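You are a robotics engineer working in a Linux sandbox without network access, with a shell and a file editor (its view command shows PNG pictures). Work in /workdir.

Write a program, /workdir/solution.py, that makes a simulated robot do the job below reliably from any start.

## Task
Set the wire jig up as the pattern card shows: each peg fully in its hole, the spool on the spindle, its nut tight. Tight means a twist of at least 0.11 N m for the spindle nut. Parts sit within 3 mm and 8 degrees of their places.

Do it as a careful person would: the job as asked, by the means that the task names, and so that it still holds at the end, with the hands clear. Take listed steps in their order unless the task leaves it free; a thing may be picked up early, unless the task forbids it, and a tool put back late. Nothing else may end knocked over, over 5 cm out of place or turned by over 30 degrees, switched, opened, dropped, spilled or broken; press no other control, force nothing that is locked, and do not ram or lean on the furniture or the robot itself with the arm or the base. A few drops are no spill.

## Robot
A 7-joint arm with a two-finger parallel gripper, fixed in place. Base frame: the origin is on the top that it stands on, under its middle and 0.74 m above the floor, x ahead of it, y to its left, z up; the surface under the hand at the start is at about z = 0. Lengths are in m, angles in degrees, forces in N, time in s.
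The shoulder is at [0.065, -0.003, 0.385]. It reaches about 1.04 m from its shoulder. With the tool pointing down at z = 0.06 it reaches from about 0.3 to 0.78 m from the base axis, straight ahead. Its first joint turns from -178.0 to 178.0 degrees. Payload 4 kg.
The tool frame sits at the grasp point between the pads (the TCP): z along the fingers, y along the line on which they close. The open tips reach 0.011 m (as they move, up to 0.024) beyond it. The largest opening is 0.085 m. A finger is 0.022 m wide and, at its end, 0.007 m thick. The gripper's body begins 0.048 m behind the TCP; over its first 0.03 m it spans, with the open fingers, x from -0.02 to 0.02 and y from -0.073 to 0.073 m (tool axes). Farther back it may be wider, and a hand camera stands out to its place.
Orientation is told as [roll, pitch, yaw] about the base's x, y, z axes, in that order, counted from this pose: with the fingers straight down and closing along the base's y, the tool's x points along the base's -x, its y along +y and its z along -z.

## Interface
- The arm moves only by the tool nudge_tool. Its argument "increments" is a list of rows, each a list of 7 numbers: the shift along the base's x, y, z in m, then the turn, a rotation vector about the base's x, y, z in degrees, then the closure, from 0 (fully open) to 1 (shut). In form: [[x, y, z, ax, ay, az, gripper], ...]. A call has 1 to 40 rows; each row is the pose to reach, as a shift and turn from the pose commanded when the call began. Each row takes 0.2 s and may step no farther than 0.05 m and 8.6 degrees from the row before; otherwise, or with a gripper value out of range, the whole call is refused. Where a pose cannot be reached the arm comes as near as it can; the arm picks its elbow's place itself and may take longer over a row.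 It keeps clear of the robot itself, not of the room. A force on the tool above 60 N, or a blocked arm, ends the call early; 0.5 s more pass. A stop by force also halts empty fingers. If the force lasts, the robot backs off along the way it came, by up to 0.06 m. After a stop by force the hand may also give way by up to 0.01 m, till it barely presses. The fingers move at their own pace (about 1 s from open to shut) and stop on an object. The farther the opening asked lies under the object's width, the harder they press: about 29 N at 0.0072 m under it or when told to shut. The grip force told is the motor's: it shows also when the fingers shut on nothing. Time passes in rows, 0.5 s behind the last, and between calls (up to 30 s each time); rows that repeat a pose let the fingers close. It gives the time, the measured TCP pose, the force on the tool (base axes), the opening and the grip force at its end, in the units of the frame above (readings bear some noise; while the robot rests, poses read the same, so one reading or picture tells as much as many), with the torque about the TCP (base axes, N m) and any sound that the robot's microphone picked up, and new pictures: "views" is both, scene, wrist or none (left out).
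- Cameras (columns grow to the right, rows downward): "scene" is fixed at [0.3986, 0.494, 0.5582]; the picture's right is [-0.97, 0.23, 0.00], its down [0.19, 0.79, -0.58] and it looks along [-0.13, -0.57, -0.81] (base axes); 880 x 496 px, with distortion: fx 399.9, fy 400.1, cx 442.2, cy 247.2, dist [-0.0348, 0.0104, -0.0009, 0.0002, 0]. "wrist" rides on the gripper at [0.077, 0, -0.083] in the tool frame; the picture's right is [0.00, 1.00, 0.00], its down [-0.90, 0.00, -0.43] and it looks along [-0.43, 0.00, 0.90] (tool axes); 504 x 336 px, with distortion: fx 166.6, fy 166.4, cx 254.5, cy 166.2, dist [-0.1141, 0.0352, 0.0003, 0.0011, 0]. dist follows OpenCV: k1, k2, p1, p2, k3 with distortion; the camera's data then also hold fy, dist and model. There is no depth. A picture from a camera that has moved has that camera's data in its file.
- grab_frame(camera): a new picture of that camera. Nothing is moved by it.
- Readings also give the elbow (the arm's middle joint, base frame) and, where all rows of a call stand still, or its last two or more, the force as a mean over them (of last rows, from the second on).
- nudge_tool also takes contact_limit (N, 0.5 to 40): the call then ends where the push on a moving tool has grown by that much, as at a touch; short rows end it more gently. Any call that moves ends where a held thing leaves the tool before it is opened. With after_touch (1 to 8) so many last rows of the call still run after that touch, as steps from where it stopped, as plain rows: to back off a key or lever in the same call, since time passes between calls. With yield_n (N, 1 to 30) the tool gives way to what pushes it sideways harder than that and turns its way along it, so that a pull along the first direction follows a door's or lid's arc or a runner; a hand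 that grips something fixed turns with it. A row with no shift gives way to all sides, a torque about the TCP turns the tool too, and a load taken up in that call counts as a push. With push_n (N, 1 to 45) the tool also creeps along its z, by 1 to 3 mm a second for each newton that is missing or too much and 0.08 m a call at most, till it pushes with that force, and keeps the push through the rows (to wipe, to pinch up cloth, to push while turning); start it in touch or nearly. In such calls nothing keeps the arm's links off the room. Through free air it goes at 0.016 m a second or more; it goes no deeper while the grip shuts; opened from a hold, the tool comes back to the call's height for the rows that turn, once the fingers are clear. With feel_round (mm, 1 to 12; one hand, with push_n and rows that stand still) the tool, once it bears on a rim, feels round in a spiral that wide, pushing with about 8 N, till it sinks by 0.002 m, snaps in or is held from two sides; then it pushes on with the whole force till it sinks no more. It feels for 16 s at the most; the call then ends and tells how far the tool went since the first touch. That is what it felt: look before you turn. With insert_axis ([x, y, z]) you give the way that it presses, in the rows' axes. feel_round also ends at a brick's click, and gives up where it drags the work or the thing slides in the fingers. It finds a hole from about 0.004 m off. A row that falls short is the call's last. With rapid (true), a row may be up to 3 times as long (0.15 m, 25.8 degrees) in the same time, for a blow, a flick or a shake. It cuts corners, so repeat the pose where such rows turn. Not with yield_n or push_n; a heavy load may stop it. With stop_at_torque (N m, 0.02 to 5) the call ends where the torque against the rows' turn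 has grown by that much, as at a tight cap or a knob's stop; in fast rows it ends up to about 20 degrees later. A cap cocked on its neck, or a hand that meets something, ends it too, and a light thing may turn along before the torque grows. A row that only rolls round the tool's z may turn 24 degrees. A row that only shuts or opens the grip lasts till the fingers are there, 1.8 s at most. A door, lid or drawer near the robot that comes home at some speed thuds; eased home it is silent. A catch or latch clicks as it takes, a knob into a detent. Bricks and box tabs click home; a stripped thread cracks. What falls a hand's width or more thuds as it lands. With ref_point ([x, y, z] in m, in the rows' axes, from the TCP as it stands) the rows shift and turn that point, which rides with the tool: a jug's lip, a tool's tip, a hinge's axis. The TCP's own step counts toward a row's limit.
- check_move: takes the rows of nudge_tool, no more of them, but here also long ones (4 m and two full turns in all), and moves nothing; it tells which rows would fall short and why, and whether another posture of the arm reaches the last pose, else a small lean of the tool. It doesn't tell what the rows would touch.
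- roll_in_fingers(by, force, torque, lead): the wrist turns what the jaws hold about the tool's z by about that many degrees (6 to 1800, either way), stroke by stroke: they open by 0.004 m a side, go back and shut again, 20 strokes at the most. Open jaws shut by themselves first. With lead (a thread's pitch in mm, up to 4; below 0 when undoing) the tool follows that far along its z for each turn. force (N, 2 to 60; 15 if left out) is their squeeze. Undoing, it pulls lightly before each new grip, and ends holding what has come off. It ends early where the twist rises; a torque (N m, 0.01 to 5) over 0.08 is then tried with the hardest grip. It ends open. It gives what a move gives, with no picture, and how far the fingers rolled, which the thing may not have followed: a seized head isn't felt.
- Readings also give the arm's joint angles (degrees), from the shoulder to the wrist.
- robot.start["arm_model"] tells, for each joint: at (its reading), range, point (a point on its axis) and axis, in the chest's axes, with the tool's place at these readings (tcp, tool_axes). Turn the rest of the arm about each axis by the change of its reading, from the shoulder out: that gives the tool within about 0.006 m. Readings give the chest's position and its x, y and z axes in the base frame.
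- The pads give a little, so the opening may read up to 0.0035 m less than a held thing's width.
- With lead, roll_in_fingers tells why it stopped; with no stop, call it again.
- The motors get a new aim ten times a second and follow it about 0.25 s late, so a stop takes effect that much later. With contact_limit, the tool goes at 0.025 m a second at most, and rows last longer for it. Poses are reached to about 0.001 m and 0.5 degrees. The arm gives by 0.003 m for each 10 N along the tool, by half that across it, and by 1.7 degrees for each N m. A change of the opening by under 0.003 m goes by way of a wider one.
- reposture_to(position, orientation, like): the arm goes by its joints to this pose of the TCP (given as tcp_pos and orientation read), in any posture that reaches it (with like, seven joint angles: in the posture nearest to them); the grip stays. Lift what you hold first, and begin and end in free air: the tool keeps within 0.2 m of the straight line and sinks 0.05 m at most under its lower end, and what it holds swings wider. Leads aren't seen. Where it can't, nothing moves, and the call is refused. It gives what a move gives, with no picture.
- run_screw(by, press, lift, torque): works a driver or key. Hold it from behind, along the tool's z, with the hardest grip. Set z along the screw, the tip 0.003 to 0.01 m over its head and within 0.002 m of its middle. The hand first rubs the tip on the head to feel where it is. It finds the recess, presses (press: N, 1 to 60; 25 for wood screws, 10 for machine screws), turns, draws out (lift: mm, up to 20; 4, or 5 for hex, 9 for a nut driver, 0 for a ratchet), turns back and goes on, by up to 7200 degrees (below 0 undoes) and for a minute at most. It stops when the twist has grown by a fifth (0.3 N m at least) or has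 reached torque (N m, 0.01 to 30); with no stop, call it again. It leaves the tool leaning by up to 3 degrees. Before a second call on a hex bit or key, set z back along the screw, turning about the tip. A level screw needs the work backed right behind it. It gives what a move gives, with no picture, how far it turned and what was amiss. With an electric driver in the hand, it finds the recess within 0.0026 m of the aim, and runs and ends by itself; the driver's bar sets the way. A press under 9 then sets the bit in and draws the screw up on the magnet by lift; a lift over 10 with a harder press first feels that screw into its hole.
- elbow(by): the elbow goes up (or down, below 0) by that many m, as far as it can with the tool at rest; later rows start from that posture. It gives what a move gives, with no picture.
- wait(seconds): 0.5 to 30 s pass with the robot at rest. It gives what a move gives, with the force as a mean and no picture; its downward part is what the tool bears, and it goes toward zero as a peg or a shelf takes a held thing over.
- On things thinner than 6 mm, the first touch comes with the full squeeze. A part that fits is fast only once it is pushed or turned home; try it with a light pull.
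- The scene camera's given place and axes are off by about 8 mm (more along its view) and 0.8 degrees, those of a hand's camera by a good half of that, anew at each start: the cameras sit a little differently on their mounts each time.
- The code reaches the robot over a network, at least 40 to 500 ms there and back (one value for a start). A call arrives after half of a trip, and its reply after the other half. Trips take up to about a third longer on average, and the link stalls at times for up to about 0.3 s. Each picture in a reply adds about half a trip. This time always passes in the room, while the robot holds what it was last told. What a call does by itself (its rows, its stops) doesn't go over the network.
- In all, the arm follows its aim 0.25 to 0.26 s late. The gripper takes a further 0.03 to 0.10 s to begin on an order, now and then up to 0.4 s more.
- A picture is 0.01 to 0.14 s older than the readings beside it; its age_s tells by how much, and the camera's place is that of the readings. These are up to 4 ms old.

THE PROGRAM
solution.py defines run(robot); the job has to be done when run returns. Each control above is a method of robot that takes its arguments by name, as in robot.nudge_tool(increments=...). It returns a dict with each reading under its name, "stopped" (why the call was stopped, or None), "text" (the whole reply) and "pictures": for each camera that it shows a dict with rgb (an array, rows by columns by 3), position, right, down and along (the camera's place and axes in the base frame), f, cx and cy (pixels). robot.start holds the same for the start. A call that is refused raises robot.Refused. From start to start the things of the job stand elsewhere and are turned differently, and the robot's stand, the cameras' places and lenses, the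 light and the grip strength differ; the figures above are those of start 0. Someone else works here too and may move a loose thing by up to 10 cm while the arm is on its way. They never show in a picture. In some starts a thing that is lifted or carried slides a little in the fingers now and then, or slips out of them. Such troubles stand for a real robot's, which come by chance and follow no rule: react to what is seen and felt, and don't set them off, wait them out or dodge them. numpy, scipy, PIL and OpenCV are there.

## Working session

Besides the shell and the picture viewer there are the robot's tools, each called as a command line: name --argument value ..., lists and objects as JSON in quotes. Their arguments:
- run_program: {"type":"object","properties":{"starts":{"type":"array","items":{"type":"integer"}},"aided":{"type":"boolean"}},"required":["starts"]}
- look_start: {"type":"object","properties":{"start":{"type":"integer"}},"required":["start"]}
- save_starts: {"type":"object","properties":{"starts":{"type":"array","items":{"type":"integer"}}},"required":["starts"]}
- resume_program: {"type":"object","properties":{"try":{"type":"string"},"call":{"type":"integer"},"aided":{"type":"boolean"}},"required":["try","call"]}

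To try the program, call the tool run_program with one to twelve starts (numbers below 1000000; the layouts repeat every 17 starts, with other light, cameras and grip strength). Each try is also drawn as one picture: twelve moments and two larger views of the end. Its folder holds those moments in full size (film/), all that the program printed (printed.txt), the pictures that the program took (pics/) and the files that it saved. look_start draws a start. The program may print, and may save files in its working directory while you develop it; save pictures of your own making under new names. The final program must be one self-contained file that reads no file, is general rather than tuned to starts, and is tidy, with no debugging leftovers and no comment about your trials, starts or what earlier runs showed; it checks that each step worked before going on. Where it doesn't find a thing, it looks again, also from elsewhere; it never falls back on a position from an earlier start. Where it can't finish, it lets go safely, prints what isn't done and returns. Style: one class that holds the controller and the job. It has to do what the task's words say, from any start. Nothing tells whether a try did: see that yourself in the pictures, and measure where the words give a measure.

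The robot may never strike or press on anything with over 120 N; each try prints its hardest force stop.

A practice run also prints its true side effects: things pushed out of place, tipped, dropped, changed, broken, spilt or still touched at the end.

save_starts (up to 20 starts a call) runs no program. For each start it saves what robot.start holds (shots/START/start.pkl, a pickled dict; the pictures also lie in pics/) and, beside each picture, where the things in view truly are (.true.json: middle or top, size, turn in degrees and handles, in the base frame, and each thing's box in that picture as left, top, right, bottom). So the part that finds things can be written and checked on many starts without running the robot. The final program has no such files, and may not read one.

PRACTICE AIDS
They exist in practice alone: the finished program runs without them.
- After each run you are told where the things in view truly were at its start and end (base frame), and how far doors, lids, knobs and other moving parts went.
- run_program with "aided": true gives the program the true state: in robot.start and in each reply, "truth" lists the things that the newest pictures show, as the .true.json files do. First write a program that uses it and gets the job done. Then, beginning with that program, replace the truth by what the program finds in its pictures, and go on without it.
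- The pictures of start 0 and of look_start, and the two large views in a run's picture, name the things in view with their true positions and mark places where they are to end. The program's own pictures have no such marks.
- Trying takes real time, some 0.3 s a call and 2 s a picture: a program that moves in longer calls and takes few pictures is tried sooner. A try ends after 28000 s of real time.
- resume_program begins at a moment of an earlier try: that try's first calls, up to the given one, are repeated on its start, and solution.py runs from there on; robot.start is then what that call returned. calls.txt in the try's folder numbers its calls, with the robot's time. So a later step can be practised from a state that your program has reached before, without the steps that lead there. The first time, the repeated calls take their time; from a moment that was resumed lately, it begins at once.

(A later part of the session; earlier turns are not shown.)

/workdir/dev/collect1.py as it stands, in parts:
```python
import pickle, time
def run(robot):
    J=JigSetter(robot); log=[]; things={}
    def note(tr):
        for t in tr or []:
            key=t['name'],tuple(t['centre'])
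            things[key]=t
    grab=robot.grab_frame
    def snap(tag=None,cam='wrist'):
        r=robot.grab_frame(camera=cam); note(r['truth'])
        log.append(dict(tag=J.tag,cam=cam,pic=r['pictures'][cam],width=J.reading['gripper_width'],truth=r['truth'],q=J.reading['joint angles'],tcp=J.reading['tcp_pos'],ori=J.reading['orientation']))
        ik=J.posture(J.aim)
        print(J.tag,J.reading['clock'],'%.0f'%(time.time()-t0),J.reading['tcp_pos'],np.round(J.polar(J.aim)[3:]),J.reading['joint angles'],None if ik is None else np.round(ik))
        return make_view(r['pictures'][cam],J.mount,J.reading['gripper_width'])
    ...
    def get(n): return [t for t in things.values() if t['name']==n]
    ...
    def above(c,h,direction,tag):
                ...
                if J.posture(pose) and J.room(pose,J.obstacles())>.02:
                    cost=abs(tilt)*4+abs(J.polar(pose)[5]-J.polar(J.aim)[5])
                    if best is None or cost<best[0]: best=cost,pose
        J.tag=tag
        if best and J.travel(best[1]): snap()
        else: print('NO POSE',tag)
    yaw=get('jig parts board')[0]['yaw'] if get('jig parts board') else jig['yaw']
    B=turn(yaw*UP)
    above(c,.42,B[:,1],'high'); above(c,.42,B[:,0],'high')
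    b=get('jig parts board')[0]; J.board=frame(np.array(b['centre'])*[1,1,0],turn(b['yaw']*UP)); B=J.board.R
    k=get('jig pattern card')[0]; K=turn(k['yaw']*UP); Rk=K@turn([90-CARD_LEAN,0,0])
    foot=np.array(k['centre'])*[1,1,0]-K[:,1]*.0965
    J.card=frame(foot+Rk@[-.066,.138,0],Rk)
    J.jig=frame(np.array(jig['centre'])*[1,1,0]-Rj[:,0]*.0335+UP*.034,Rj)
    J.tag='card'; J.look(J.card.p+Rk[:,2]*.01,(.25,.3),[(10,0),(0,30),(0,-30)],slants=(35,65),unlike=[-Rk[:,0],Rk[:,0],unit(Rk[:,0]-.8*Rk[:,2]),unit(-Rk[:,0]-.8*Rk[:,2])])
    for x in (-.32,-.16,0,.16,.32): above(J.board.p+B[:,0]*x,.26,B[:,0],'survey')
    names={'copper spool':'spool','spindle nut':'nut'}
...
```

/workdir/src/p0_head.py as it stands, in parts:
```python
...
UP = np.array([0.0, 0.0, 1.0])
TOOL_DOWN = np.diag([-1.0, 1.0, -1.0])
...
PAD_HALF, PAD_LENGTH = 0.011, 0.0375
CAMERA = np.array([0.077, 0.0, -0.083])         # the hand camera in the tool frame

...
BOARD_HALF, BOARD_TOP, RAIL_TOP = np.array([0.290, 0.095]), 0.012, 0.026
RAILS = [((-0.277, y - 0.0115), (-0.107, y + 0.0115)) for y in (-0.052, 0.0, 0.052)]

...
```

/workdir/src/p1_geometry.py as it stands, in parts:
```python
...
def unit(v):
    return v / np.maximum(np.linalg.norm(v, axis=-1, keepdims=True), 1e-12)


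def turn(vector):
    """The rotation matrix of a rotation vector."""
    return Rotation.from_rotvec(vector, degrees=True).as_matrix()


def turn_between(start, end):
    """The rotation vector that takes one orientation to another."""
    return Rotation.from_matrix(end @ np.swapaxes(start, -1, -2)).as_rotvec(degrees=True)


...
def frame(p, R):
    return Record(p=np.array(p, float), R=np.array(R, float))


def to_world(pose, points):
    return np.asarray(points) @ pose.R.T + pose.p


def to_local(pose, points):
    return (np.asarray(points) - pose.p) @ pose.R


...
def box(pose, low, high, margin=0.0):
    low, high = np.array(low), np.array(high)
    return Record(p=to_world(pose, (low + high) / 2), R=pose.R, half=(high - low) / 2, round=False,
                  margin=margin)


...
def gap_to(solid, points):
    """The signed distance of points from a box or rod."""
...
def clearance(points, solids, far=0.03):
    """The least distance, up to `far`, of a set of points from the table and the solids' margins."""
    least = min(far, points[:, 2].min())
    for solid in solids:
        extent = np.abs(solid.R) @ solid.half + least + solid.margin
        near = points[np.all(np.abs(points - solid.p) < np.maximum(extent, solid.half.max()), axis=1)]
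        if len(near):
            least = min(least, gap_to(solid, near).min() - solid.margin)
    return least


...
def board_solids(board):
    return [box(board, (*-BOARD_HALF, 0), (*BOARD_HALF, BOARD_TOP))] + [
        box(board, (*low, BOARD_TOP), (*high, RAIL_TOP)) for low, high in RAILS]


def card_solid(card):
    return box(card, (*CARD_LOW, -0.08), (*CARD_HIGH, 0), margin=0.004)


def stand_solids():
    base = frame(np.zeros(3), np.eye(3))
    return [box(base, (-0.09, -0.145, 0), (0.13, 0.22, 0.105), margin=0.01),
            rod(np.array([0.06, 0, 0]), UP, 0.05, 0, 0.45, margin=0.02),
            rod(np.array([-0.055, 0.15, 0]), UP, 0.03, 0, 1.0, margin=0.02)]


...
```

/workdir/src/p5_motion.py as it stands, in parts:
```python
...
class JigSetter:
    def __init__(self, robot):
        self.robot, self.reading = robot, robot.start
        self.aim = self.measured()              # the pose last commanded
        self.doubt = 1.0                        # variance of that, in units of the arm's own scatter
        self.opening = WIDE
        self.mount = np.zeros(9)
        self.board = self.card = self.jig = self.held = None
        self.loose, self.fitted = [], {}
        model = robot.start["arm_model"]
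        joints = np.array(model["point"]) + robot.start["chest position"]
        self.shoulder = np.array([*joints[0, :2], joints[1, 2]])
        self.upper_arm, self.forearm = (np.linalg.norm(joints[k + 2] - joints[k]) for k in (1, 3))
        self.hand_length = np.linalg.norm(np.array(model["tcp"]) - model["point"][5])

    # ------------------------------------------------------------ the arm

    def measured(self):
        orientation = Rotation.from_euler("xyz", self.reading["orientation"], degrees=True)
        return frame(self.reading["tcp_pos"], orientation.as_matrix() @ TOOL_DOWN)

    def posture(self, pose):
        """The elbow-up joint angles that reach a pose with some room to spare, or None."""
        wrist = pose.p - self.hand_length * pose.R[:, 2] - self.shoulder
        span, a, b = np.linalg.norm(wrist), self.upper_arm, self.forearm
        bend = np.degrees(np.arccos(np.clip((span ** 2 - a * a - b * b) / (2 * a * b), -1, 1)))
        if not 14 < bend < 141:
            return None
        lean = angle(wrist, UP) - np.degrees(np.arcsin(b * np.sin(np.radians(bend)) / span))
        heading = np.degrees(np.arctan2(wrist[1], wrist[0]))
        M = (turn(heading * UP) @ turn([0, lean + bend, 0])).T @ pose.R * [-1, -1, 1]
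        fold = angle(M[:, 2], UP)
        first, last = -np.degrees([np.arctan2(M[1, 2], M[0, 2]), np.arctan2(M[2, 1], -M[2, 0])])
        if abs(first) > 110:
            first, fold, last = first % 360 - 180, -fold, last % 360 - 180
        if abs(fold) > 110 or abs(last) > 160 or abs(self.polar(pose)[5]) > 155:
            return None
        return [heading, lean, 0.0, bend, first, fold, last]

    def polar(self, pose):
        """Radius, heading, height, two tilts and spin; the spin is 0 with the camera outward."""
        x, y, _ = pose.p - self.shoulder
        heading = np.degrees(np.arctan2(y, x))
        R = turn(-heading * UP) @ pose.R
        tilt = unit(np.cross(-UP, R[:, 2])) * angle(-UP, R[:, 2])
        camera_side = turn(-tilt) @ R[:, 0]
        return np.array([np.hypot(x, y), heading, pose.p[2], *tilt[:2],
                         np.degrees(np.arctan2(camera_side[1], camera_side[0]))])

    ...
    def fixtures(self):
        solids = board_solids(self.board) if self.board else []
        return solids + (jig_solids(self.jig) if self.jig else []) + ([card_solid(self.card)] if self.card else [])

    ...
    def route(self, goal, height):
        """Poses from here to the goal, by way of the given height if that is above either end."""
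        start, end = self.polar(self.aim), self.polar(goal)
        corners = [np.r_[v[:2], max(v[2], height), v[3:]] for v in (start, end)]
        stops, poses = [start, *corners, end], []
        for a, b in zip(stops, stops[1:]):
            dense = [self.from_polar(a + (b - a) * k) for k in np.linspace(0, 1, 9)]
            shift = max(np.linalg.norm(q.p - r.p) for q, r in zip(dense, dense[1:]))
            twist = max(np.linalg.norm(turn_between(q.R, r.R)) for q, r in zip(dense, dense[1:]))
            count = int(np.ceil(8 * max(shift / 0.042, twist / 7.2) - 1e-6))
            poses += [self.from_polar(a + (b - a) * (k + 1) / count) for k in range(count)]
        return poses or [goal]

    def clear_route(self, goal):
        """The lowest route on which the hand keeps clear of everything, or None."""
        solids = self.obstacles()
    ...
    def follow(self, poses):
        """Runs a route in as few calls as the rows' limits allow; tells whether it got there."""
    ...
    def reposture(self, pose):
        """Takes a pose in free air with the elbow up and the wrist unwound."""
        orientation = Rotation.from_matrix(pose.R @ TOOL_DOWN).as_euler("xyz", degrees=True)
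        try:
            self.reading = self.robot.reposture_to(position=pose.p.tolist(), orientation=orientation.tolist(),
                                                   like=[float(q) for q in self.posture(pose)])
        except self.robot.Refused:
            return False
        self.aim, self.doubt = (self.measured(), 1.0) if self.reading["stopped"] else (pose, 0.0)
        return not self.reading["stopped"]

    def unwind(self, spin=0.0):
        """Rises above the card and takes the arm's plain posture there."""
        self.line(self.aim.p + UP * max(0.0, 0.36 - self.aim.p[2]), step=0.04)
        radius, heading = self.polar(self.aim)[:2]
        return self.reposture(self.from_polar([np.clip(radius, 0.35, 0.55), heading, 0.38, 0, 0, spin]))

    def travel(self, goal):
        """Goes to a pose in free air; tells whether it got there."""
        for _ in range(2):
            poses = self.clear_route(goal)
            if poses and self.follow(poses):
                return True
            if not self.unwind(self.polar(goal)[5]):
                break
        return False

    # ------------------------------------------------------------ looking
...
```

View /tmp/m.png

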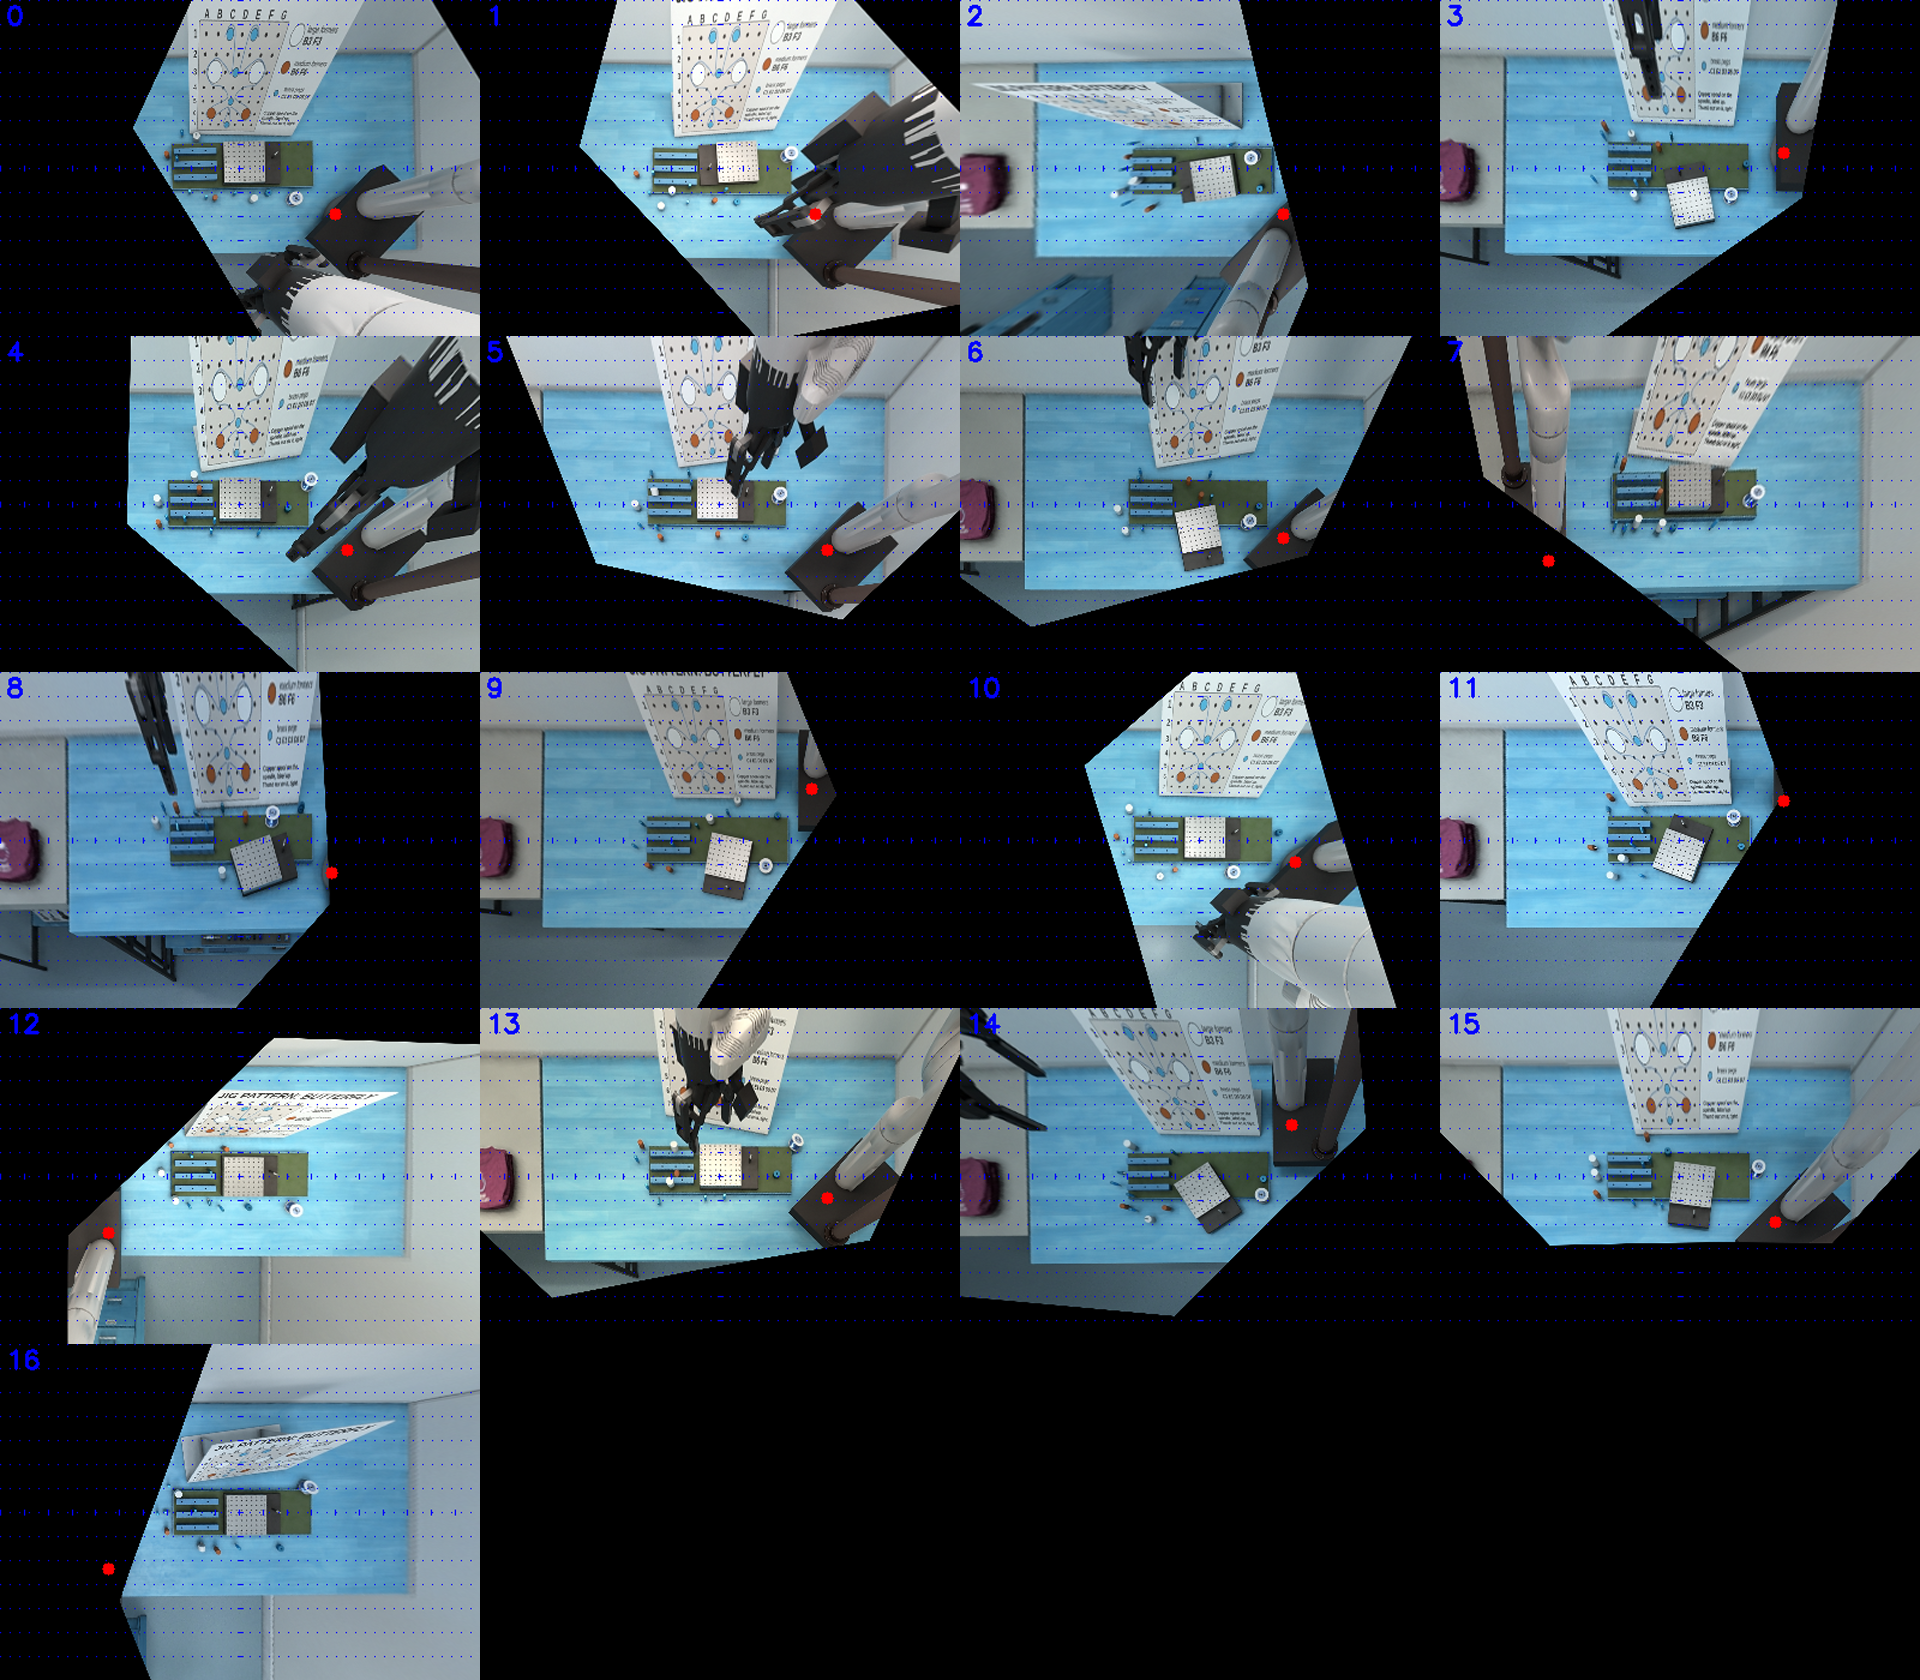

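```bash
cd /workdir
cat > /tmp/ik.py <<'E'
import sys,pickle; sys.path.insert(0,'.')
import numpy as np
exec(open('src/p0_head.py').read()+open('src/p1_geometry.py').read()+open('src/p5_motion.py').read())
np.set_printoptions(precision=3,suppress=True,linewidth=200)
for run in ('007_start18','007_start20'):
    D=pickle.load(open(f'runs/{run}/log.pkl','rb')); st=D['start']; m=st['arm_model']
    if run[-2:]=='18': print(m)
    J=JigSetter(Record(start=st))
    P=np.array(m['point'])+st['chest position']; A=np.array(m['axis']); q0=np.array(m['at'])
    tcp=np.array(m['tcp'])+st['chest position']; T=np.array(m['tool_axes'])
    if np.abs(T-J.aim.R).max()>.05: T=T.T
    def fk(q):
        R=np.eye(3); t=np.zeros(3); ps=[]; ax=[]
        for k in range(7):
            ps.append(R@P[k]+t); ax.append(R@A[k])
            r=turn(A[k]*(q[k]-q0[k])); t=t+R@(P[k]-r@P[k]); R=R@r
        return np.array(ps),np.array(ax),frame(R@tcp+t,R@T)
    def sim(q,poses,W,lam):
        q=q.copy()
        for pose in poses:
            for it in range(6):
                ps,ax,f=fk(q)
                Jm=np.vstack([np.cross(ax,f.p-ps).T,ax.T])
                e=np.r_[pose.p-f.p,np.radians(turn_between(f.R,pose.R))]
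                Jw=Jm*W
                q+=np.degrees(W*(Jw.T@np.linalg.solve(Jw@Jw.T+lam*np.eye(6),e)))
        return q
    L=D['log']
    for a,b in zip(L[1:],L[2:]):
        pa,pb=[frame(x['tcp'],Rotation.from_euler('xyz',x['ori'],degrees=True).as_matrix()@TOOL_DOWN) for x in(a,b)]
        J.aim=pa; poses=J.route(pb,0)
        q=sim(np.array(a['q']),poses,np.ones(7),1e-4)
        print(np.array(a['q']),np.array(b['q']),np.round(q-b['q']), round(1000*np.linalg.norm(fk(np.array(b['q']))[2].p-pb.p),1))
E
python /tmp/ik.py
```

```text
{'at': [68.12, 31.93, 4.44, 79.43, -2.52, 68.73, 116.55], 'range': [[-175.0, 175.0], [-126.0, 126.0], [-175.0, 175.0], [2.0, 145.0], [-175.0, 175.0], [-117.0, 117.0], [-175.0, 175.0]], 'point': [[0.06, 0.0, -0.1283], [0.065, -0.002, 0.0], [0.1124, 0.0989, 0.1786], [0.1481, 0.2049, 0.3569], [0.2292, 0.3814, 0.281], [0.2732, 0.4698, 0.2426], [0.273, 0.4698, 0.0751]], 'axis': [[0.0, 0.0, 1.0], [-0.928, 0.3726, 0.0], [-0.1971, -0.4908, -0.8487], [-0.9007, 0.4325, -0.041], [-0.4167, -0.8335, 0.3627], [-0.8945, 0.4471, 0.0], [0.0, 0.0, 1.0]], 'slides': [False, False, False, False, False, False, False], 'tcp': [0.273, 0.4698, -0.0669], 'tool_axes': [[-1.0, 0.0002, 0.0], [0.0002, 1.0, 0.0], [0.0, 0.0, -1.0]]}
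[65.2 29.6 -0.6 71.7  0.3 78.7 89.7] [ 18.4  23.    9.6  91.3  -4.4  66.2 131.1] [ 0.  0.  0. -0. -0.  0.  0.] 1.0
[ 18.4  23.    9.6  91.3  -4.4  66.2 131.1] [ 33.9  19.5  28.5  98.7 -10.2  64.4  46.4] [ 0.  0.  1. -0. -0.  0.  0.] 0.5
[ 33.9  19.5  28.5  98.7 -10.2  64.4  46.4] [ 34.2  27.9  27.5 114.4 -23.3  27.5  38.3] [-0. -0. -1.  0.  1. -0. -1.] 1.0
[ 34.2  27.9  27.5 114.4 -23.3  27.5  38.3] [ 34.7  68.3  22.9  33.4 -21.1  80.9  22.6] [ 0. -0.  1.  0. -1.  0.  0.] 0.5
[ 34.7  68.3  22.9  33.4 -21.1  80.9  22.6] [ 37.3  46.6  23.   84.  -20.7  53.5  36.5] [-0. -0. -1.  0.  1. -0. -0.] 0.3
[ 37.3  46.6  23.   84.  -20.7  53.5  36.5] [ 31.7  32.4  22.3 114.6 -20.1  36.5  48.7] [-0. -0.  0.  0. -0.  0.  0.] 0.5
[ 31.7  32.4  22.3 114.6 -20.1  36.5  48.7] [ 14.5  21.8  19.4 137.1 -18.5  23.1  65.7] [ 1.  0.  1.  0. -1.  0.  1.] 0.4
[ 14.5  21.8  19.4 137.1 -18.5  23.1  65.7] [-13.9  28.1  23.3 129.7 -12.3  39.7  91.6] [-1. -0. -1. -0.  0. -0. -1.] 0.3
[-13.9  28.1  23.3 129.7 -12.3  39.7  91.6] [ 10.2  40.2   7.2 114.7 -10.1  25.9  98. ] [-1. -0. -1. -0.  1. -0. -1.] 0.5
[ 10.2  40.2   7.2 114.7 -10.1  25.9  98. ] [-46.1  55.6 -36.8 124.7   3.7   1.2 141. ] [-0. -0.  0. -0. -3.  0.  3.] 0.4
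[-46.1  55.6 -36.8 124.7   3.7   1.2 141. ] [ 55.5  44.7  35.4 131.4 -30.1  -4.9 146. ] [ 0. -0.  0. -0.  2.  0. -2.] 0.5
[ 55.5  44.7  35.4 131.4 -30.1  -4.9 146. ] [ 68.   63.2  61.4 107.1 -33.2  43.5 122.7] [ 0.  0.  1. -0. -1.  0.  1.] 0.6
[ 68.   63.2  61.4 107.1 -33.2  43.5 122.7] [ 76.5  59.3  53.9 120.2 -35.7  24.9 132.9] [-0. -0. -0.  0.  0. -0. -0.] 0.8
[ 76.5  59.3  53.9 120.2 -35.7  24.9 132.9] [ 75.7  66.   52.7 100.6 -31.5  32.9 131.2] [ 0.  0.  1.  0. -1.  0.  1.] 1.0
[ 75.7  66.   52.7 100.6 -31.5  32.9 131.2] [ 42.3  54.7  44.5 113.1 -62.1  40.6 125.9] [-2. -1. -3. -0.  2. -2. -2.] 0.8
[ 42.3  54.7  44.5 113.1 -62.1  40.6 125.9] [ 68.1  54.9  42.9 134.7 -64.9  26.5 116.2] [ 0.  0.  0.  0. -0.  0.  1.] 0.3
[ 68.1  54.9  42.9 134.7 -64.9  26.5 116.2] [ 70.7  70.5  58.4 104.9 -39.6  54.5  90.3] [-0. -0. -0.  0.  1. -0. -0.] 0.7
[ 70.7  70.5  58.4 104.9 -39.6  54.5  90.3] [ 82.3  66.   57.1 114.2 -38.5  45.9  96.6] [-0. -0. -0.  0.  0. -0. -0.] 0.7
[ 82.3  66.   57.1 114.2 -38.5  45.9  96.6] [ 83.3  65.3  56.7 109.8 -34.5  45.1  99.4] [ 0.  0.  0.  0. -1.  0.  1.] 0.5
[ 83.3  65.3  56.7 109.8 -34.5  45.1  99.4] [ 73.7  71.   56.8  88.1 -31.   52.6 102.2] [-0. -0. -0.  0.  0. -0. -0.] 0.8
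[ 73.7  71.   56.8  88.1 -31.   52.6 102.2] [ 40.4  48.6  15.3 116.6 -23.3   4.4 162.8] [ 0.  0.  0.  0. -3.  0.  4.] 0.5
[ 40.4  48.6  15.3 116.6 -23.3   4.4 162.8] [ 45.8  59.7  17.3  76.8 -10.3  33.1 149.4] [  3.   1.   7.   0. -11.   1.   8.] 1.4
[ 45.8  59.7  17.3  76.8 -10.3  33.1 149.4] [ 28.   60.4  12.1  77.7 -15.8  43.5 156.8] [-0. -0. -1. -0.  1. -0. -0.] 0.8
[ 28.   60.4  12.1  77.7 -15.8  43.5 156.8] [ 23.5  50.6  -8.5 118.7 -12.1 -19.4 152.5] [-3.  1. -5. -0. -8. -1. 10.] 0.8
[ 23.5  50.6  -8.5 118.7 -12.1 -19.4 152.5] [ 60.4  54.7  29.4 108.6 -24.1   1.3 151.3] [ 0.  0.  0.  0. -6.  0.  6.] 0.6
[ 60.4  54.7  29.4 108.6 -24.1   1.3 151.3] [ 69.   60.4  33.1  92.4 -20.6  13.3 145.9] [ 1.  0.  1.  0. -4.  0.  3.] 0.8
[ 69.   60.4  33.1  92.4 -20.6  13.3 145.9] [ 64.9  55.   28.9 105.  -17.8   3.  147.9] [ 0.  0.  0.  0. -2.  0.  2.] 0.9
[ 64.9  55.   28.9 105.  -17.8   3.  147.9] [ 49.4  55.8  23.3  95.3 -10.6   6.8 152.2] [ 0.  0.  0. -0. -2.  0.  2.] 0.3
[ 49.4  55.8  23.3  95.3 -10.6   6.8 152.2] [ 58.7  60.9  25.8  81.1 -10.9  17.2 149. ] [-0. -0. -0.  0. -0. -0.  0.] 0.6
[ 58.7  60.9  25.8  81.1 -10.9  17.2 149. ] [ 38.   71.4  30.2  53.6 -32.9  62.  106.2] [-0. -0. -0.  0.  1. -0. -0.] 0.5
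[ 38.   71.4  30.2  53.6 -32.9  62.  106.2] [ 36.3  76.8  30.1  37.2 -31.2  70.8 103. ] [ 0.  0.  0. -0. -1.  0.  0.] 1.1
[ 36.3  76.8  30.1  37.2 -31.2  70.8 103. ] [ 33.7  69.9  28.6  57.3 -31.7  59.3 117.3] [-0. -0. -0.  0.  0. -0. -0.] 0.5
[ 33.7  69.9  28.6  57.3 -31.7  59.3 117.3] [ 31.1  78.1  34.9  37.2 -36.1  71.1  74.9] [ 0.  0.  2.  0. -2.  0.  1.] 0.7
[ 31.1  78.1  34.9  37.2 -36.1  71.1  74.9] [ 38.5  85.5  39.7  15.6 -28.6  92.6  57.1] [ 0. -0.  1.  0. -1. -0.  0.] 0.9
[ 38.5  85.5  39.7  15.6 -28.6  92.6  57.1] [ 30.3  81.9  38.2  24.8 -38.8  78.6  43.9] [-0. -0. -2. -0.  2. -0. -0.] 0.5
[ 30.3  81.9  38.2  24.8 -38.8  78.6  43.9] [ 33.1  81.   33.1  28.8 -38.3  60.7  70.6] [ 0.  0.  1.  0. -1.  0.  0.] 0.8
[ 33.1  81.   33.1  28.8 -38.3  60.7  70.6] [ 53.1  73.3  39.7  52.9 -28.2  73.   67. ] [-0. -0. -1.  0.  1. -0. -0.] 0.6
[ 53.1  73.3  39.7  52.9 -28.2  73.   67. ] [ 41.9  71.7  38.   54.9 -40.6  64.3  56.1] [ 0. -0.  0.  0. -0.  0.  0.] 1.5
[ 41.9  71.7  38.   54.9 -40.6  64.3  56.1] [ 56.2  81.   51.6  38.3 -21.8  71.4  55.9] [-0. -0. -1.  0.  1. -0. -0.] 0.5
[ 56.2  81.   51.6  38.3 -21.8  71.4  55.9] [ 75.   72.   49.1  72.4 -21.1  49.9  62.5] [ 0.  0.  0.  0. -0.  0.  0.] 0.6
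[ 75.   72.   49.1  72.4 -21.1  49.9  62.5] [ 52.4  84.7  50.2  24.5 -27.1  98.2  34.1] [ 0. -0.  0.  0. -0. -0.  0.] 0.8
[ 52.4  84.7  50.2  24.5 -27.1  98.2  34.1] [ 60.5  66.3  44.6  85.9 -67.3  62.6  -3.3] [-1. -1. -2.  0.  1. -1. -0.] 0.8
[ 60.5  66.3  44.6  85.9 -67.3  62.6  -3.3] [ 23.4  58.3  54.9 139.1 -93.8  59.1  31.9] [-1. -1. -1.  0. -0. -1.  0.] 0.3
[ 23.4  58.3  54.9 139.1 -93.8  59.1  31.9] [-18.6  65.4  50.  128.2 -71.8  85.4  29.8] [-0. -0. -0. -0.  0. -0. -0.] 0.8
[-18.6  65.4  50.  128.2 -71.8  85.4  29.8] [ 42.4  62.8  56.6 139.2 -95.5  48.2 -35.9] [ 1.  1.  2. -0.  0.  2. -0.] 0.6
[35.9 31.4 -1.4 68.6  0.7 80.1 89.7] [12.2 20.3 10.5 95.5 -4.1 64.4 89.4] [ 0.  0.  0. -0. -0.  0.  0.] 0.5
[12.2 20.3 10.5 95.5 -4.1 64.4 89.4] [ 30.4  18.6  28.7 100.1  -9.8  63.8   1.4] [-0. -0. -0. -0.  0.  0. -0.] 0.3
[ 30.4  18.6  28.7 100.1  -9.8  63.8   1.4] [ 34.3  32.   35.9 111.3  -6.9  36.8 -18.8] [ 0.  0.  0.  0. -0.  0.  1.] 0.4
[ 34.3  32.   35.9 111.3  -6.9  36.8 -18.8] [  9.   69.8  17.9  29.3 -16.8  82.1  -0.2] [-0.  0. -0. -0.  0.  0. -0.] 0.4
[  9.   69.8  17.9  29.3 -16.8  82.1  -0.2] [ 16.9  46.1  18.   83.4 -16.   52.8   5.8] [-0. -0. -0.  0.  0. -0. -0.] 0.5
[ 16.9  46.1  18.   83.4 -16.   52.8   5.8] [ 21.7  31.   17.  116.4 -15.   34.6   5.5] [ 1.  0.  1. -0. -1.  0.  1.] 0.7
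[ 21.7  31.   17.  116.4 -15.   34.6   5.5] [ 29.5  29.5  19.7 122.  -12.5  45.6  -1.1] [-1. -0. -1. -0.  0. -0. -1.] 0.7
[ 29.5  29.5  19.7 122.  -12.5  45.6  -1.1] [ 47.1  33.6  17.3 127.8 -11.8  50.5 -19.9] [ 1.  0.  1.  0. -0.  0.  1.] 0.4
[ 47.1  33.6  17.3 127.8 -11.8  50.5 -19.9] [ 43.1  39.8  12.1 117.8 -19.3  24.2 -12.2] [-0. -0. -0. -0.  1. -0. -0.] 0.2
[ 43.1  39.8  12.1 117.8 -19.3  24.2 -12.2] [-19.3  55.5 -44.  135.9 -26.6 -15.3  -2.3] [-0.  0. -1.  0. -3. -0.  3.] 0.5
[-19.3  55.5 -44.  135.9 -26.6 -15.3  -2.3] [ 54.7  66.6 -30.8 127.4 -81.1 -74.3 -16. ] [ 1. -1.  1. -0. -0.  1. -0.] 0.6
[ 54.7  66.6 -30.8 127.4 -81.1 -74.3 -16. ] [  32.6   61.8  -42.9  105.7 -111.5  -71.4   67.7] [ 1. -1.  2.  0. -1.  2.  1.] 0.5
[  32.6   61.8  -42.9  105.7 -111.5  -71.4   67.7] [ 28.8  63.5 -47.6 133.2 -82.3 -41.8  12.2] [ 1. -1.  1. -0.  0.  2. -0.] 0.4
[ 28.8  63.5 -47.6 133.2 -82.3 -41.8  12.2] [ -18.9   68.1  -56.   134.  -107.9  -24.4   49.6] [ 1. -2.  2.  0. -2.  2.  2.] 0.5
[ -18.9   68.1  -56.   134.  -107.9  -24.4   49.6] [   3.2   78.   -60.7  103.  -132.2  -56.2   58.6] [ 0. -0.  0.  0. -0.  0.  0.] 0.2
[   3.2   78.   -60.7  103.  -132.2  -56.2   58.6] [ -29.3   65.   -51.7  136.3 -123.7  -29.9   41.2] [ 0. -0.  0. -0. -0.  0.  0.] 0.2
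[ -29.3   65.   -51.7  136.3 -123.7  -29.9   41.2] [   1.9   54.9  -41.   135.5 -109.9  -21.9   21.2] [-1.  0. -1. -0.  1. -1. -0.] 0.6
[   1.9   54.9  -41.   135.5 -109.9  -21.9   21.2] [-41.8  59.7 -25.3 136.8 -23.4  22.1 -38.4] [ -20.   18.  -31.   -1. -105.  -55.  100.] 0.1
[-41.8  59.7 -25.3 136.8 -23.4  22.1 -38.4] [-42.   57.2 -25.5 107.3 -38.2  37.6 -58.7] [-0. -0. -0.  0. -0. -0.  0.] 0.1
[-42.   57.2 -25.5 107.3 -38.2  37.6 -58.7] [-21.3  59.4 -10.8  83.9 -27.7  47.1 -75.5] [-0.  0. -1. -0.  1. -0. -0.] 0.9
[-21.3  59.4 -10.8  83.9 -27.7  47.1 -75.5] [ 10.   51.    0.6 103.8  -1.4  25.2 -66.2] [ 0.  0.  0.  0. -0.  0.  0.] 0.8
[ 10.   51.    0.6 103.8  -1.4  25.2 -66.2] [  6.1  52.4   2.3  97.1  -3.8  30.5 -67.6] [-0.  0. -0. -0.  0.  0. -0.] 0.7
[  6.1  52.4   2.3  97.1  -3.8  30.5 -67.6] [ 12.9  49.1   3.2 111.2  -7.2  19.8 -73.4] [-0. -0. -0.  0.  1. -0. -1.] 0.5
[ 12.9  49.1   3.2 111.2  -7.2  19.8 -73.4] [  5.5  67.9 -10.5  62.    4.8  80.3 -39.4] [ 0. -0.  1.  0. -1. -0.  0.] 0.7
[  5.5  67.9 -10.5  62.    4.8  80.3 -39.4] [ 18.9  81.8 -10.7  27.1   1.5  99.9 -46.1] [-0.  0. -1. -0.  1.  0. -0.] 0.8
[ 18.9  81.8 -10.7  27.1   1.5  99.9 -46.1] [  7.2  66.8 -12.   59.3   0.9  82.7 -47.9] [ 0. -0.  1.  0. -1.  0.  1.] 0.7
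[  7.2  66.8 -12.   59.3   0.9  82.7 -47.9] [ 11.1  75.8 -11.3  38.1  -1.   94.  -51.5] [-0. -0. -0.  0.  0. -0. -0.] 0.3
[ 11.1  75.8 -11.3  38.1  -1.   94.  -51.5] [  7.2  71.7 -11.1  46.8  -2.6  88.9 -53.3] [ 0.  0. -0. -0.  0.  0. -0.] 0.4
[  7.2  71.7 -11.1  46.8  -2.6  88.9 -53.3] [ 22.1  78.2  -5.1  33.8   2.5  83.  -63.6] [-0. -0. -0.  0.  0. -0. -0.] 0.3
[ 22.1  78.2  -5.1  33.8   2.5  83.  -63.6] [  31.8   56.8    8.2   92.9  -12.1   16.2 -110.1] [-0. -0. -1.  0.  2. -0. -2.] 0.7
[  31.8   56.8    8.2   92.9  -12.1   16.2 -110.1] [  28.5   60.5   11.    81.   -12.7   25.  -113.5] [ 0. -0.  0. -0. -1.  0.  1.] 0.8
[  28.5   60.5   11.    81.   -12.7   25.  -113.5] [  24.8   83.3    7.6   21.6   -7.8   75.3 -111.6] [ 0. -0.  2.  0. -2. -0.  0.] 0.3
[  24.8   83.3    7.6   21.6   -7.8   75.3 -111.6] [  31.3   71.5   11.3   50.8  -12.6   58.4 -138.1] [-0.  0. -0. -0.  1.  0. -0.] 0.5
[  31.3   71.5   11.3   50.8  -12.6   58.4 -138.1] [  14.1   80.6   13.6   28.6  -15.1   56.8 -132. ] [-0. -0. -1. -0.  1. -0. -0.] 0.6
[  14.1   80.6   13.6   28.6  -15.1   56.8 -132. ] [  20.1   86.8   16.4   14.7  -14.2   64.5 -143.7] [-0.  0.  0. -0. -0.  0.  0.] 0.3
[  20.1   86.8   16.4   14.7  -14.2   64.5 -143.7] [ 16.4  83.4   6.9  23.6  -5.9  58.2 -58.4] [ 0. -0.  0.  0. -0. -0.  0.] 1.0
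[ 16.4  83.4   6.9  23.6  -5.9  58.2 -58.4] [ -0.3  81.2   7.2  25.6  -7.3  73.4 -54.1] [-0. -0. -0.  0.  0. -0. -0.] 0.5
[ -0.3  81.2   7.2  25.6  -7.3  73.4 -54.1] [  2.4  64.4   4.9  64.   -5.5  51.6 -56.4] [ 1.  0.  2.  0. -2.  0.  1.] 0.8
[  2.4  64.4   4.9  64.   -5.5  51.6 -56.4] [  5.   73.7  -0.4  41.5   0.5  64.9 -35.9] [-0. -0. -0.  0.  0. -0. -0.] 0.7
[  5.   73.7  -0.4  41.5   0.5  64.9 -35.9] [ -6.4  61.9  -0.7  71.1   0.9  61.8 -26.5] [-0. -0. -0. -0.  0.  0. -0.] 0.8
[ -6.4  61.9  -0.7  71.1   0.9  61.8 -26.5] [  3.5  69.9  -1.   50.4  -1.3  74.5 -34.6] [-0.  0. -0. -0.  0.  0. -0.] 0.6
[  3.5  69.9  -1.   50.4  -1.3  74.5 -34.6] [-11.4  70.8  -5.3  52.3  -5.   68.5 -20.5] [-0. -0. -0.  0.  0.  0. -0.] 0.7
[-11.4  70.8  -5.3  52.3  -5.   68.5 -20.5] [ -9.3  83.9  -4.2  16.5  -6.1  90.7 -24.7] [-0. -0. -0. -0.  0. -0. -0.] 0.7
[ -9.3  83.9  -4.2  16.5  -6.1  90.7 -24.7] [-1.8 85.5 -1.5 14.3  0.5 95.2 -4.6] [-0.  0. -0. -0.  0.  0. -0.] 0.9
[-1.8 85.5 -1.5 14.3  0.5 95.2 -4.6] [-12.8  63.6  -8.6  76.9 -38.3  24.1 -70.6] [ 0. -0.  0.  0. -0.  0.  0.] 0.6
```

```bash
cd /workdir && python - <<'E'
import re
p='src/p0_head.py'; s=open(p).read()
s=s.replace('''RAILS = [''','''WALLS = (0.68, 0.44)                            # the room's corner, in which the bench stands
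RAILS = [''')
s=s.replace('''CAMERA = np''','''LINK_RADIUS = 0.075                             # of the upper arm and forearm, with a margin
CAMERA = np''')
open(p,'w').write(s)
p='src/p1_geometry.py'; s=open(p).read()
s=s.replace('''    return Rotation.from_rotvec(vector, degrees=True).as_matrix()
''','''    return cv2.Rodrigues(np.radians(np.asarray(vector, float)))[0]
''')
s=s.replace('''def card_solid(card):''','''def wall_solids(board):
    return [box(board, (WALLS[0], -2, -1), (2, 2, 2)), box(board, (-2, WALLS[1], -1), (2, 2, 2))]


def card_solid(card):''')
s=s.replace('''        extent = np.abs(solid.R) @ solid.half + least + solid.margin
        near = points[np.all(np.abs(points - solid.p) < np.maximum(extent, solid.half.max()), axis=1)]
        if len(near):
            least = min(least, gap_to(solid, near).min() - solid.margin)
''','''        extent = np.abs(solid.R) @ solid.half + max(least + solid.margin, 0)
        if np.all(solid.p + extent > low) and np.all(solid.p - extent < high):
            least = min(least, gap_to(solid, points).min() - solid.margin)
''').replace('''    least = min(far, points[:, 2].min())
''','''    low, high = points.min(axis=0), points.max(axis=0)
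    least = min(far, low[2])
''')
open(p,'w').write(s)
p='src/p5_motion.py'; s=open(p).read()
s=s.replace('''        model = robot.start["arm_model"]
        joints = np.array(model["point"]) + robot.start["chest position"]
        self.shoulder = np.array([*joints[0, :2], joints[1, 2]])
        self.upper_arm, self.forearm = (np.linalg.norm(joints[k + 2] - joints[k]) for k in (1, 3))
        self.hand_length = np.linalg.norm(np.array(model["tcp"]) - model["point"][5])
''','''        model = robot.start["arm_model"]
        chest = frame(robot.start["chest position"], np.transpose(robot.start["chest axes"]))
        joints = to_world(chest, model["point"])
        self.arm = Record(at=np.array(model["at"]), limits=np.transpose(model["range"]), joints=joints,
                          axes=unit(np.array(model["axis"]) @ chest.R.T), tool=self.measured())
        self.shoulder = np.array([*joints[0, :2], joints[1, 2]])
        self.upper_arm, self.forearm = (np.linalg.norm(joints[k + 2] - joints[k]) for k in (1, 3))
        self.hand_length = np.linalg.norm(self.arm.tool.p - joints[5])
''')
s=s.replace('''    def polar(self, pose):''','''    def skeleton(self, angles):
        """The joints' places and axes, and the tool's pose, at the given joint angles."""
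        moved, joints, axes = frame(np.zeros(3), np.eye(3)), [], []
        for joint, axis, change in zip(self.arm.joints, self.arm.axes, angles - self.arm.at):
            joints.append(to_world(moved, joint))
            axes.append(moved.R @ axis)
            moved.R = moved.R @ turn(axis * change)
            moved.p = joints[-1] - moved.R @ joint
        return np.array(joints), np.array(axes), frame(to_world(moved, self.arm.tool.p), moved.R @ self.arm.tool.R)

    def arm_clear(self, angles):
        """Whether joint angles are within range and keep the links off the card and the walls."""
        if np.any(angles < self.arm.limits[0] + 3) or np.any(angles > self.arm.limits[1] - 3):
            return False
        joints = self.skeleton(angles)[0]
        line = np.vstack([np.linspace(joints[k], joints[k + 2], 12) for k in (1, 3)])
        solids = (wall_solids(self.board) if self.board else []) + ([card_solid(self.card)] if self.card else [])
        return clearance(line[2:], solids + stand_solids()[2:], far=0.1) > LINK_RADIUS

    def trackable(self, poses):
        """Whether the arm can follow poses from here, which it does with the least motion of its joints."""
        angles = np.array(self.reading["joint angles"], float)
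        for pose in poses:
            for _ in range(3):
                joints, axes, tool = self.skeleton(angles)
                jacobian = np.hstack([np.cross(axes, tool.p - joints), axes]).T
                error = np.r_[pose.p - tool.p, np.radians(turn_between(tool.R, pose.R))]
                angles += np.degrees(jacobian.T @ np.linalg.solve(jacobian @ jacobian.T + 1e-4 * np.eye(6), error))
            if np.linalg.norm(error) > 0.003 or not self.arm_clear(angles):
                return False
        return True

    def polar(self, pose):''')
s=s.replace('''        return [heading, lean, 0.0, bend, first, fold, last]
''','''        angles = np.array([heading, lean, 0.0, bend, first, fold, last])
        return angles.tolist() if self.arm_clear(angles) else None
''')
s=s.replace('''        solids = board_solids(self.board) if self.board else []
''','''        solids = board_solids(self.board) + wall_solids(self.board) if self.board else []
''')
s=s.replace('''            else:
                return poses
        return None
''','''            else:
                if self.trackable(poses):
                    return poses
        return None
''')
s=s.replace('''like=[float(q) for q in self.posture(pose)])''','''like=self.posture(pose))''')
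s=s.replace('''        for _ in range(2):
            poses = self.clear_route(goal)
            if poses and self.follow(poses):
                return True
            if not self.unwind(self.polar(goal)[5]):
                break
        return False
''','''        if abs(self.reading["joint angles"][2]) > 20:
            self.reading = self.robot.elbow(by=0.3)
        for _ in range(2):
            poses = self.clear_route(goal)
            if poses and self.follow(poses):
                return True
            if not self.unwind(self.polar(goal)[5]):
                break
        return False
''')
open(p,'w').write(s)
p='dev/collect1.py'; s=open(p).read()
s=s.replace("print(J.tag,","P(J.tag,").replace("def run(robot):","""LOG=open('log.txt','w')
def P(*a): print(*[str(x).replace('np.float64','') for x in a],file=LOG,flush=True)
def run(robot):
    el=robot.elbow
    def elbow(**k):
        a=J.reading; r=el(**k); P('  elbow',a['joint angles'],r['joint angles'],round(r['clock']-a['clock'],1),np.round(1000*(np.array(r['tcp_pos'])-a['tcp_pos']),1),r['stopped']); return r
    robot.elbow=elbow
    rp=robot.reposture_to
    def rep(**k):
        a=J.reading; r=rp(**k); P('  repost',a['joint angles'],r['joint angles'],round(r['clock']-a['clock'],1),r['stopped']); return r
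    robot.reposture_to=rep""")
s=s.replace("    above(c,.42,B[:,1],'high')","    J.board=frame(c,B) if get('jig parts board') else None\n    above(c,.42,B[:,1],'high')")
open(p,'w').write(s)
E
cat src/p0_head.py src/p1_geometry.py src/p5_motion.py dev/collect1.py > solution.py
python - <<'E'
import pickle,numpy as np,time
exec(open('solution.py').read().split("import pickle, time")[0])
B={0:(.478,.144,-135),1:(.478,.144,-135),2:(.443,.109,-135),3:(.49,.064,180),4:(.513,.18,-135),5:(.513,.18,-135),6:(.407,.144,-135),7:(.61,.236,0),8:(.44,-.136,180),9:(.44,.214,180),10:(.407,.215,-135),11:(.49,.164,180),12:(.61,.236,0),13:(.443,.25,-135),14:(.44,.214,180),15:(.478,.144,-135),16:(.61,.236,0)}
for s in range(17):
    st=pickle.load(open(f'shots/{s}/start.pkl','rb')); J=JigSetter(Record(start=st))
    J.board=frame([*B[s][:2],0],turn(B[s][2]*UP))
    t=time.time(); ok=J.trackable([frame(J.aim.p+UP*.01*k,J.aim.R) for k in range(10)])
    print(s,to_local(J.board,J.aim.p).round(2),J.polar(J.aim).round(2),ok,round(time.time()-t,3),J.hand_length)
E
```

```text
0 [-0.08 -0.38  0.29] [  0.52  65.78   0.29   0.    -0.   114.22] True 0.043 0.30990017800574815
1 [-0.02 -0.23  0.34] [  0.42  49.88   0.34   0.    -0.   130.12] True 0.043 0.30950016155084636
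2 [-0.15 -0.24  0.27] [  0.5   49.73   0.27   0.    -0.   130.27] True 0.043 0.3095003531886793
3 [ 0.02 -0.21  0.37] [  0.49  34.11   0.37   0.    -0.   145.89] True 0.05 0.3094000161603099
4 [ 0.05 -0.36  0.34] [  0.43  68.14   0.34   0.    -0.   111.86] True 0.052 0.30970005763633496
5 [ 0.07 -0.15  0.28] [  0.38  38.39   0.28   0.    -0.   141.61] True 0.046 0.3095000435317424
6 [-0.13  0.07  0.28] [  0.52  21.32   0.28   0.    -0.   158.68] True 0.047 0.3093002101518845
7 [-0.3   0.21  0.27] [  0.51  61.42   0.27   0.    -0.   118.48] True 0.046 0.30950013189143294
8 [-0.14 -0.2   0.27] [ 5.2000e-01  6.9100e+00  2.7000e-01 -1.0000e-02 -1.0000e-01  1.7309e+02] True 0.043 0.3096000322997399
9 [-0.09  0.33  0.32] [   0.49  -14.38    0.32    0.     -0.   -165.62] True 0.041 0.30990040335565877
10 [-0.07 -0.25  0.28] [  0.5   63.91   0.28   0.    -0.   116.09] True 0.047 0.30950006088299364
11 [-0.06  0.34  0.29] [ 5.2000e-01 -1.9250e+01  2.9000e-01  3.0000e-02 -9.0000e-02 -1.6075e+02] True 0.044 0.30950098545885113
12 [-0.09 -0.4   0.35] [   0.49  -19.99    0.35    0.     -0.   -160.01] True 0.042 0.30940000721958105
13 [-0.03 -0.19  0.35] [  0.48  56.07   0.35   0.    -0.   123.93] True 0.046 0.3095000807754336
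14 [-0.04 -0.04  0.34] [ 4.9000e-01  3.0680e+01  3.4000e-01  9.0000e-02 -5.0000e-02  1.4932e+02] True 0.044 0.3096004037465068
15 [0.08 0.12 0.32] [ 4.5000e-01 -1.8000e-01  3.2000e-01  0.0000e+00 -1.0000e-01 -1.7982e+02] True 0.045 0.30940012928245525
16 [-0.06 -0.3   0.31] [   0.49   -7.3     0.31    0.     -0.   -172.7 ] True 0.045 0.3096001711412963
```

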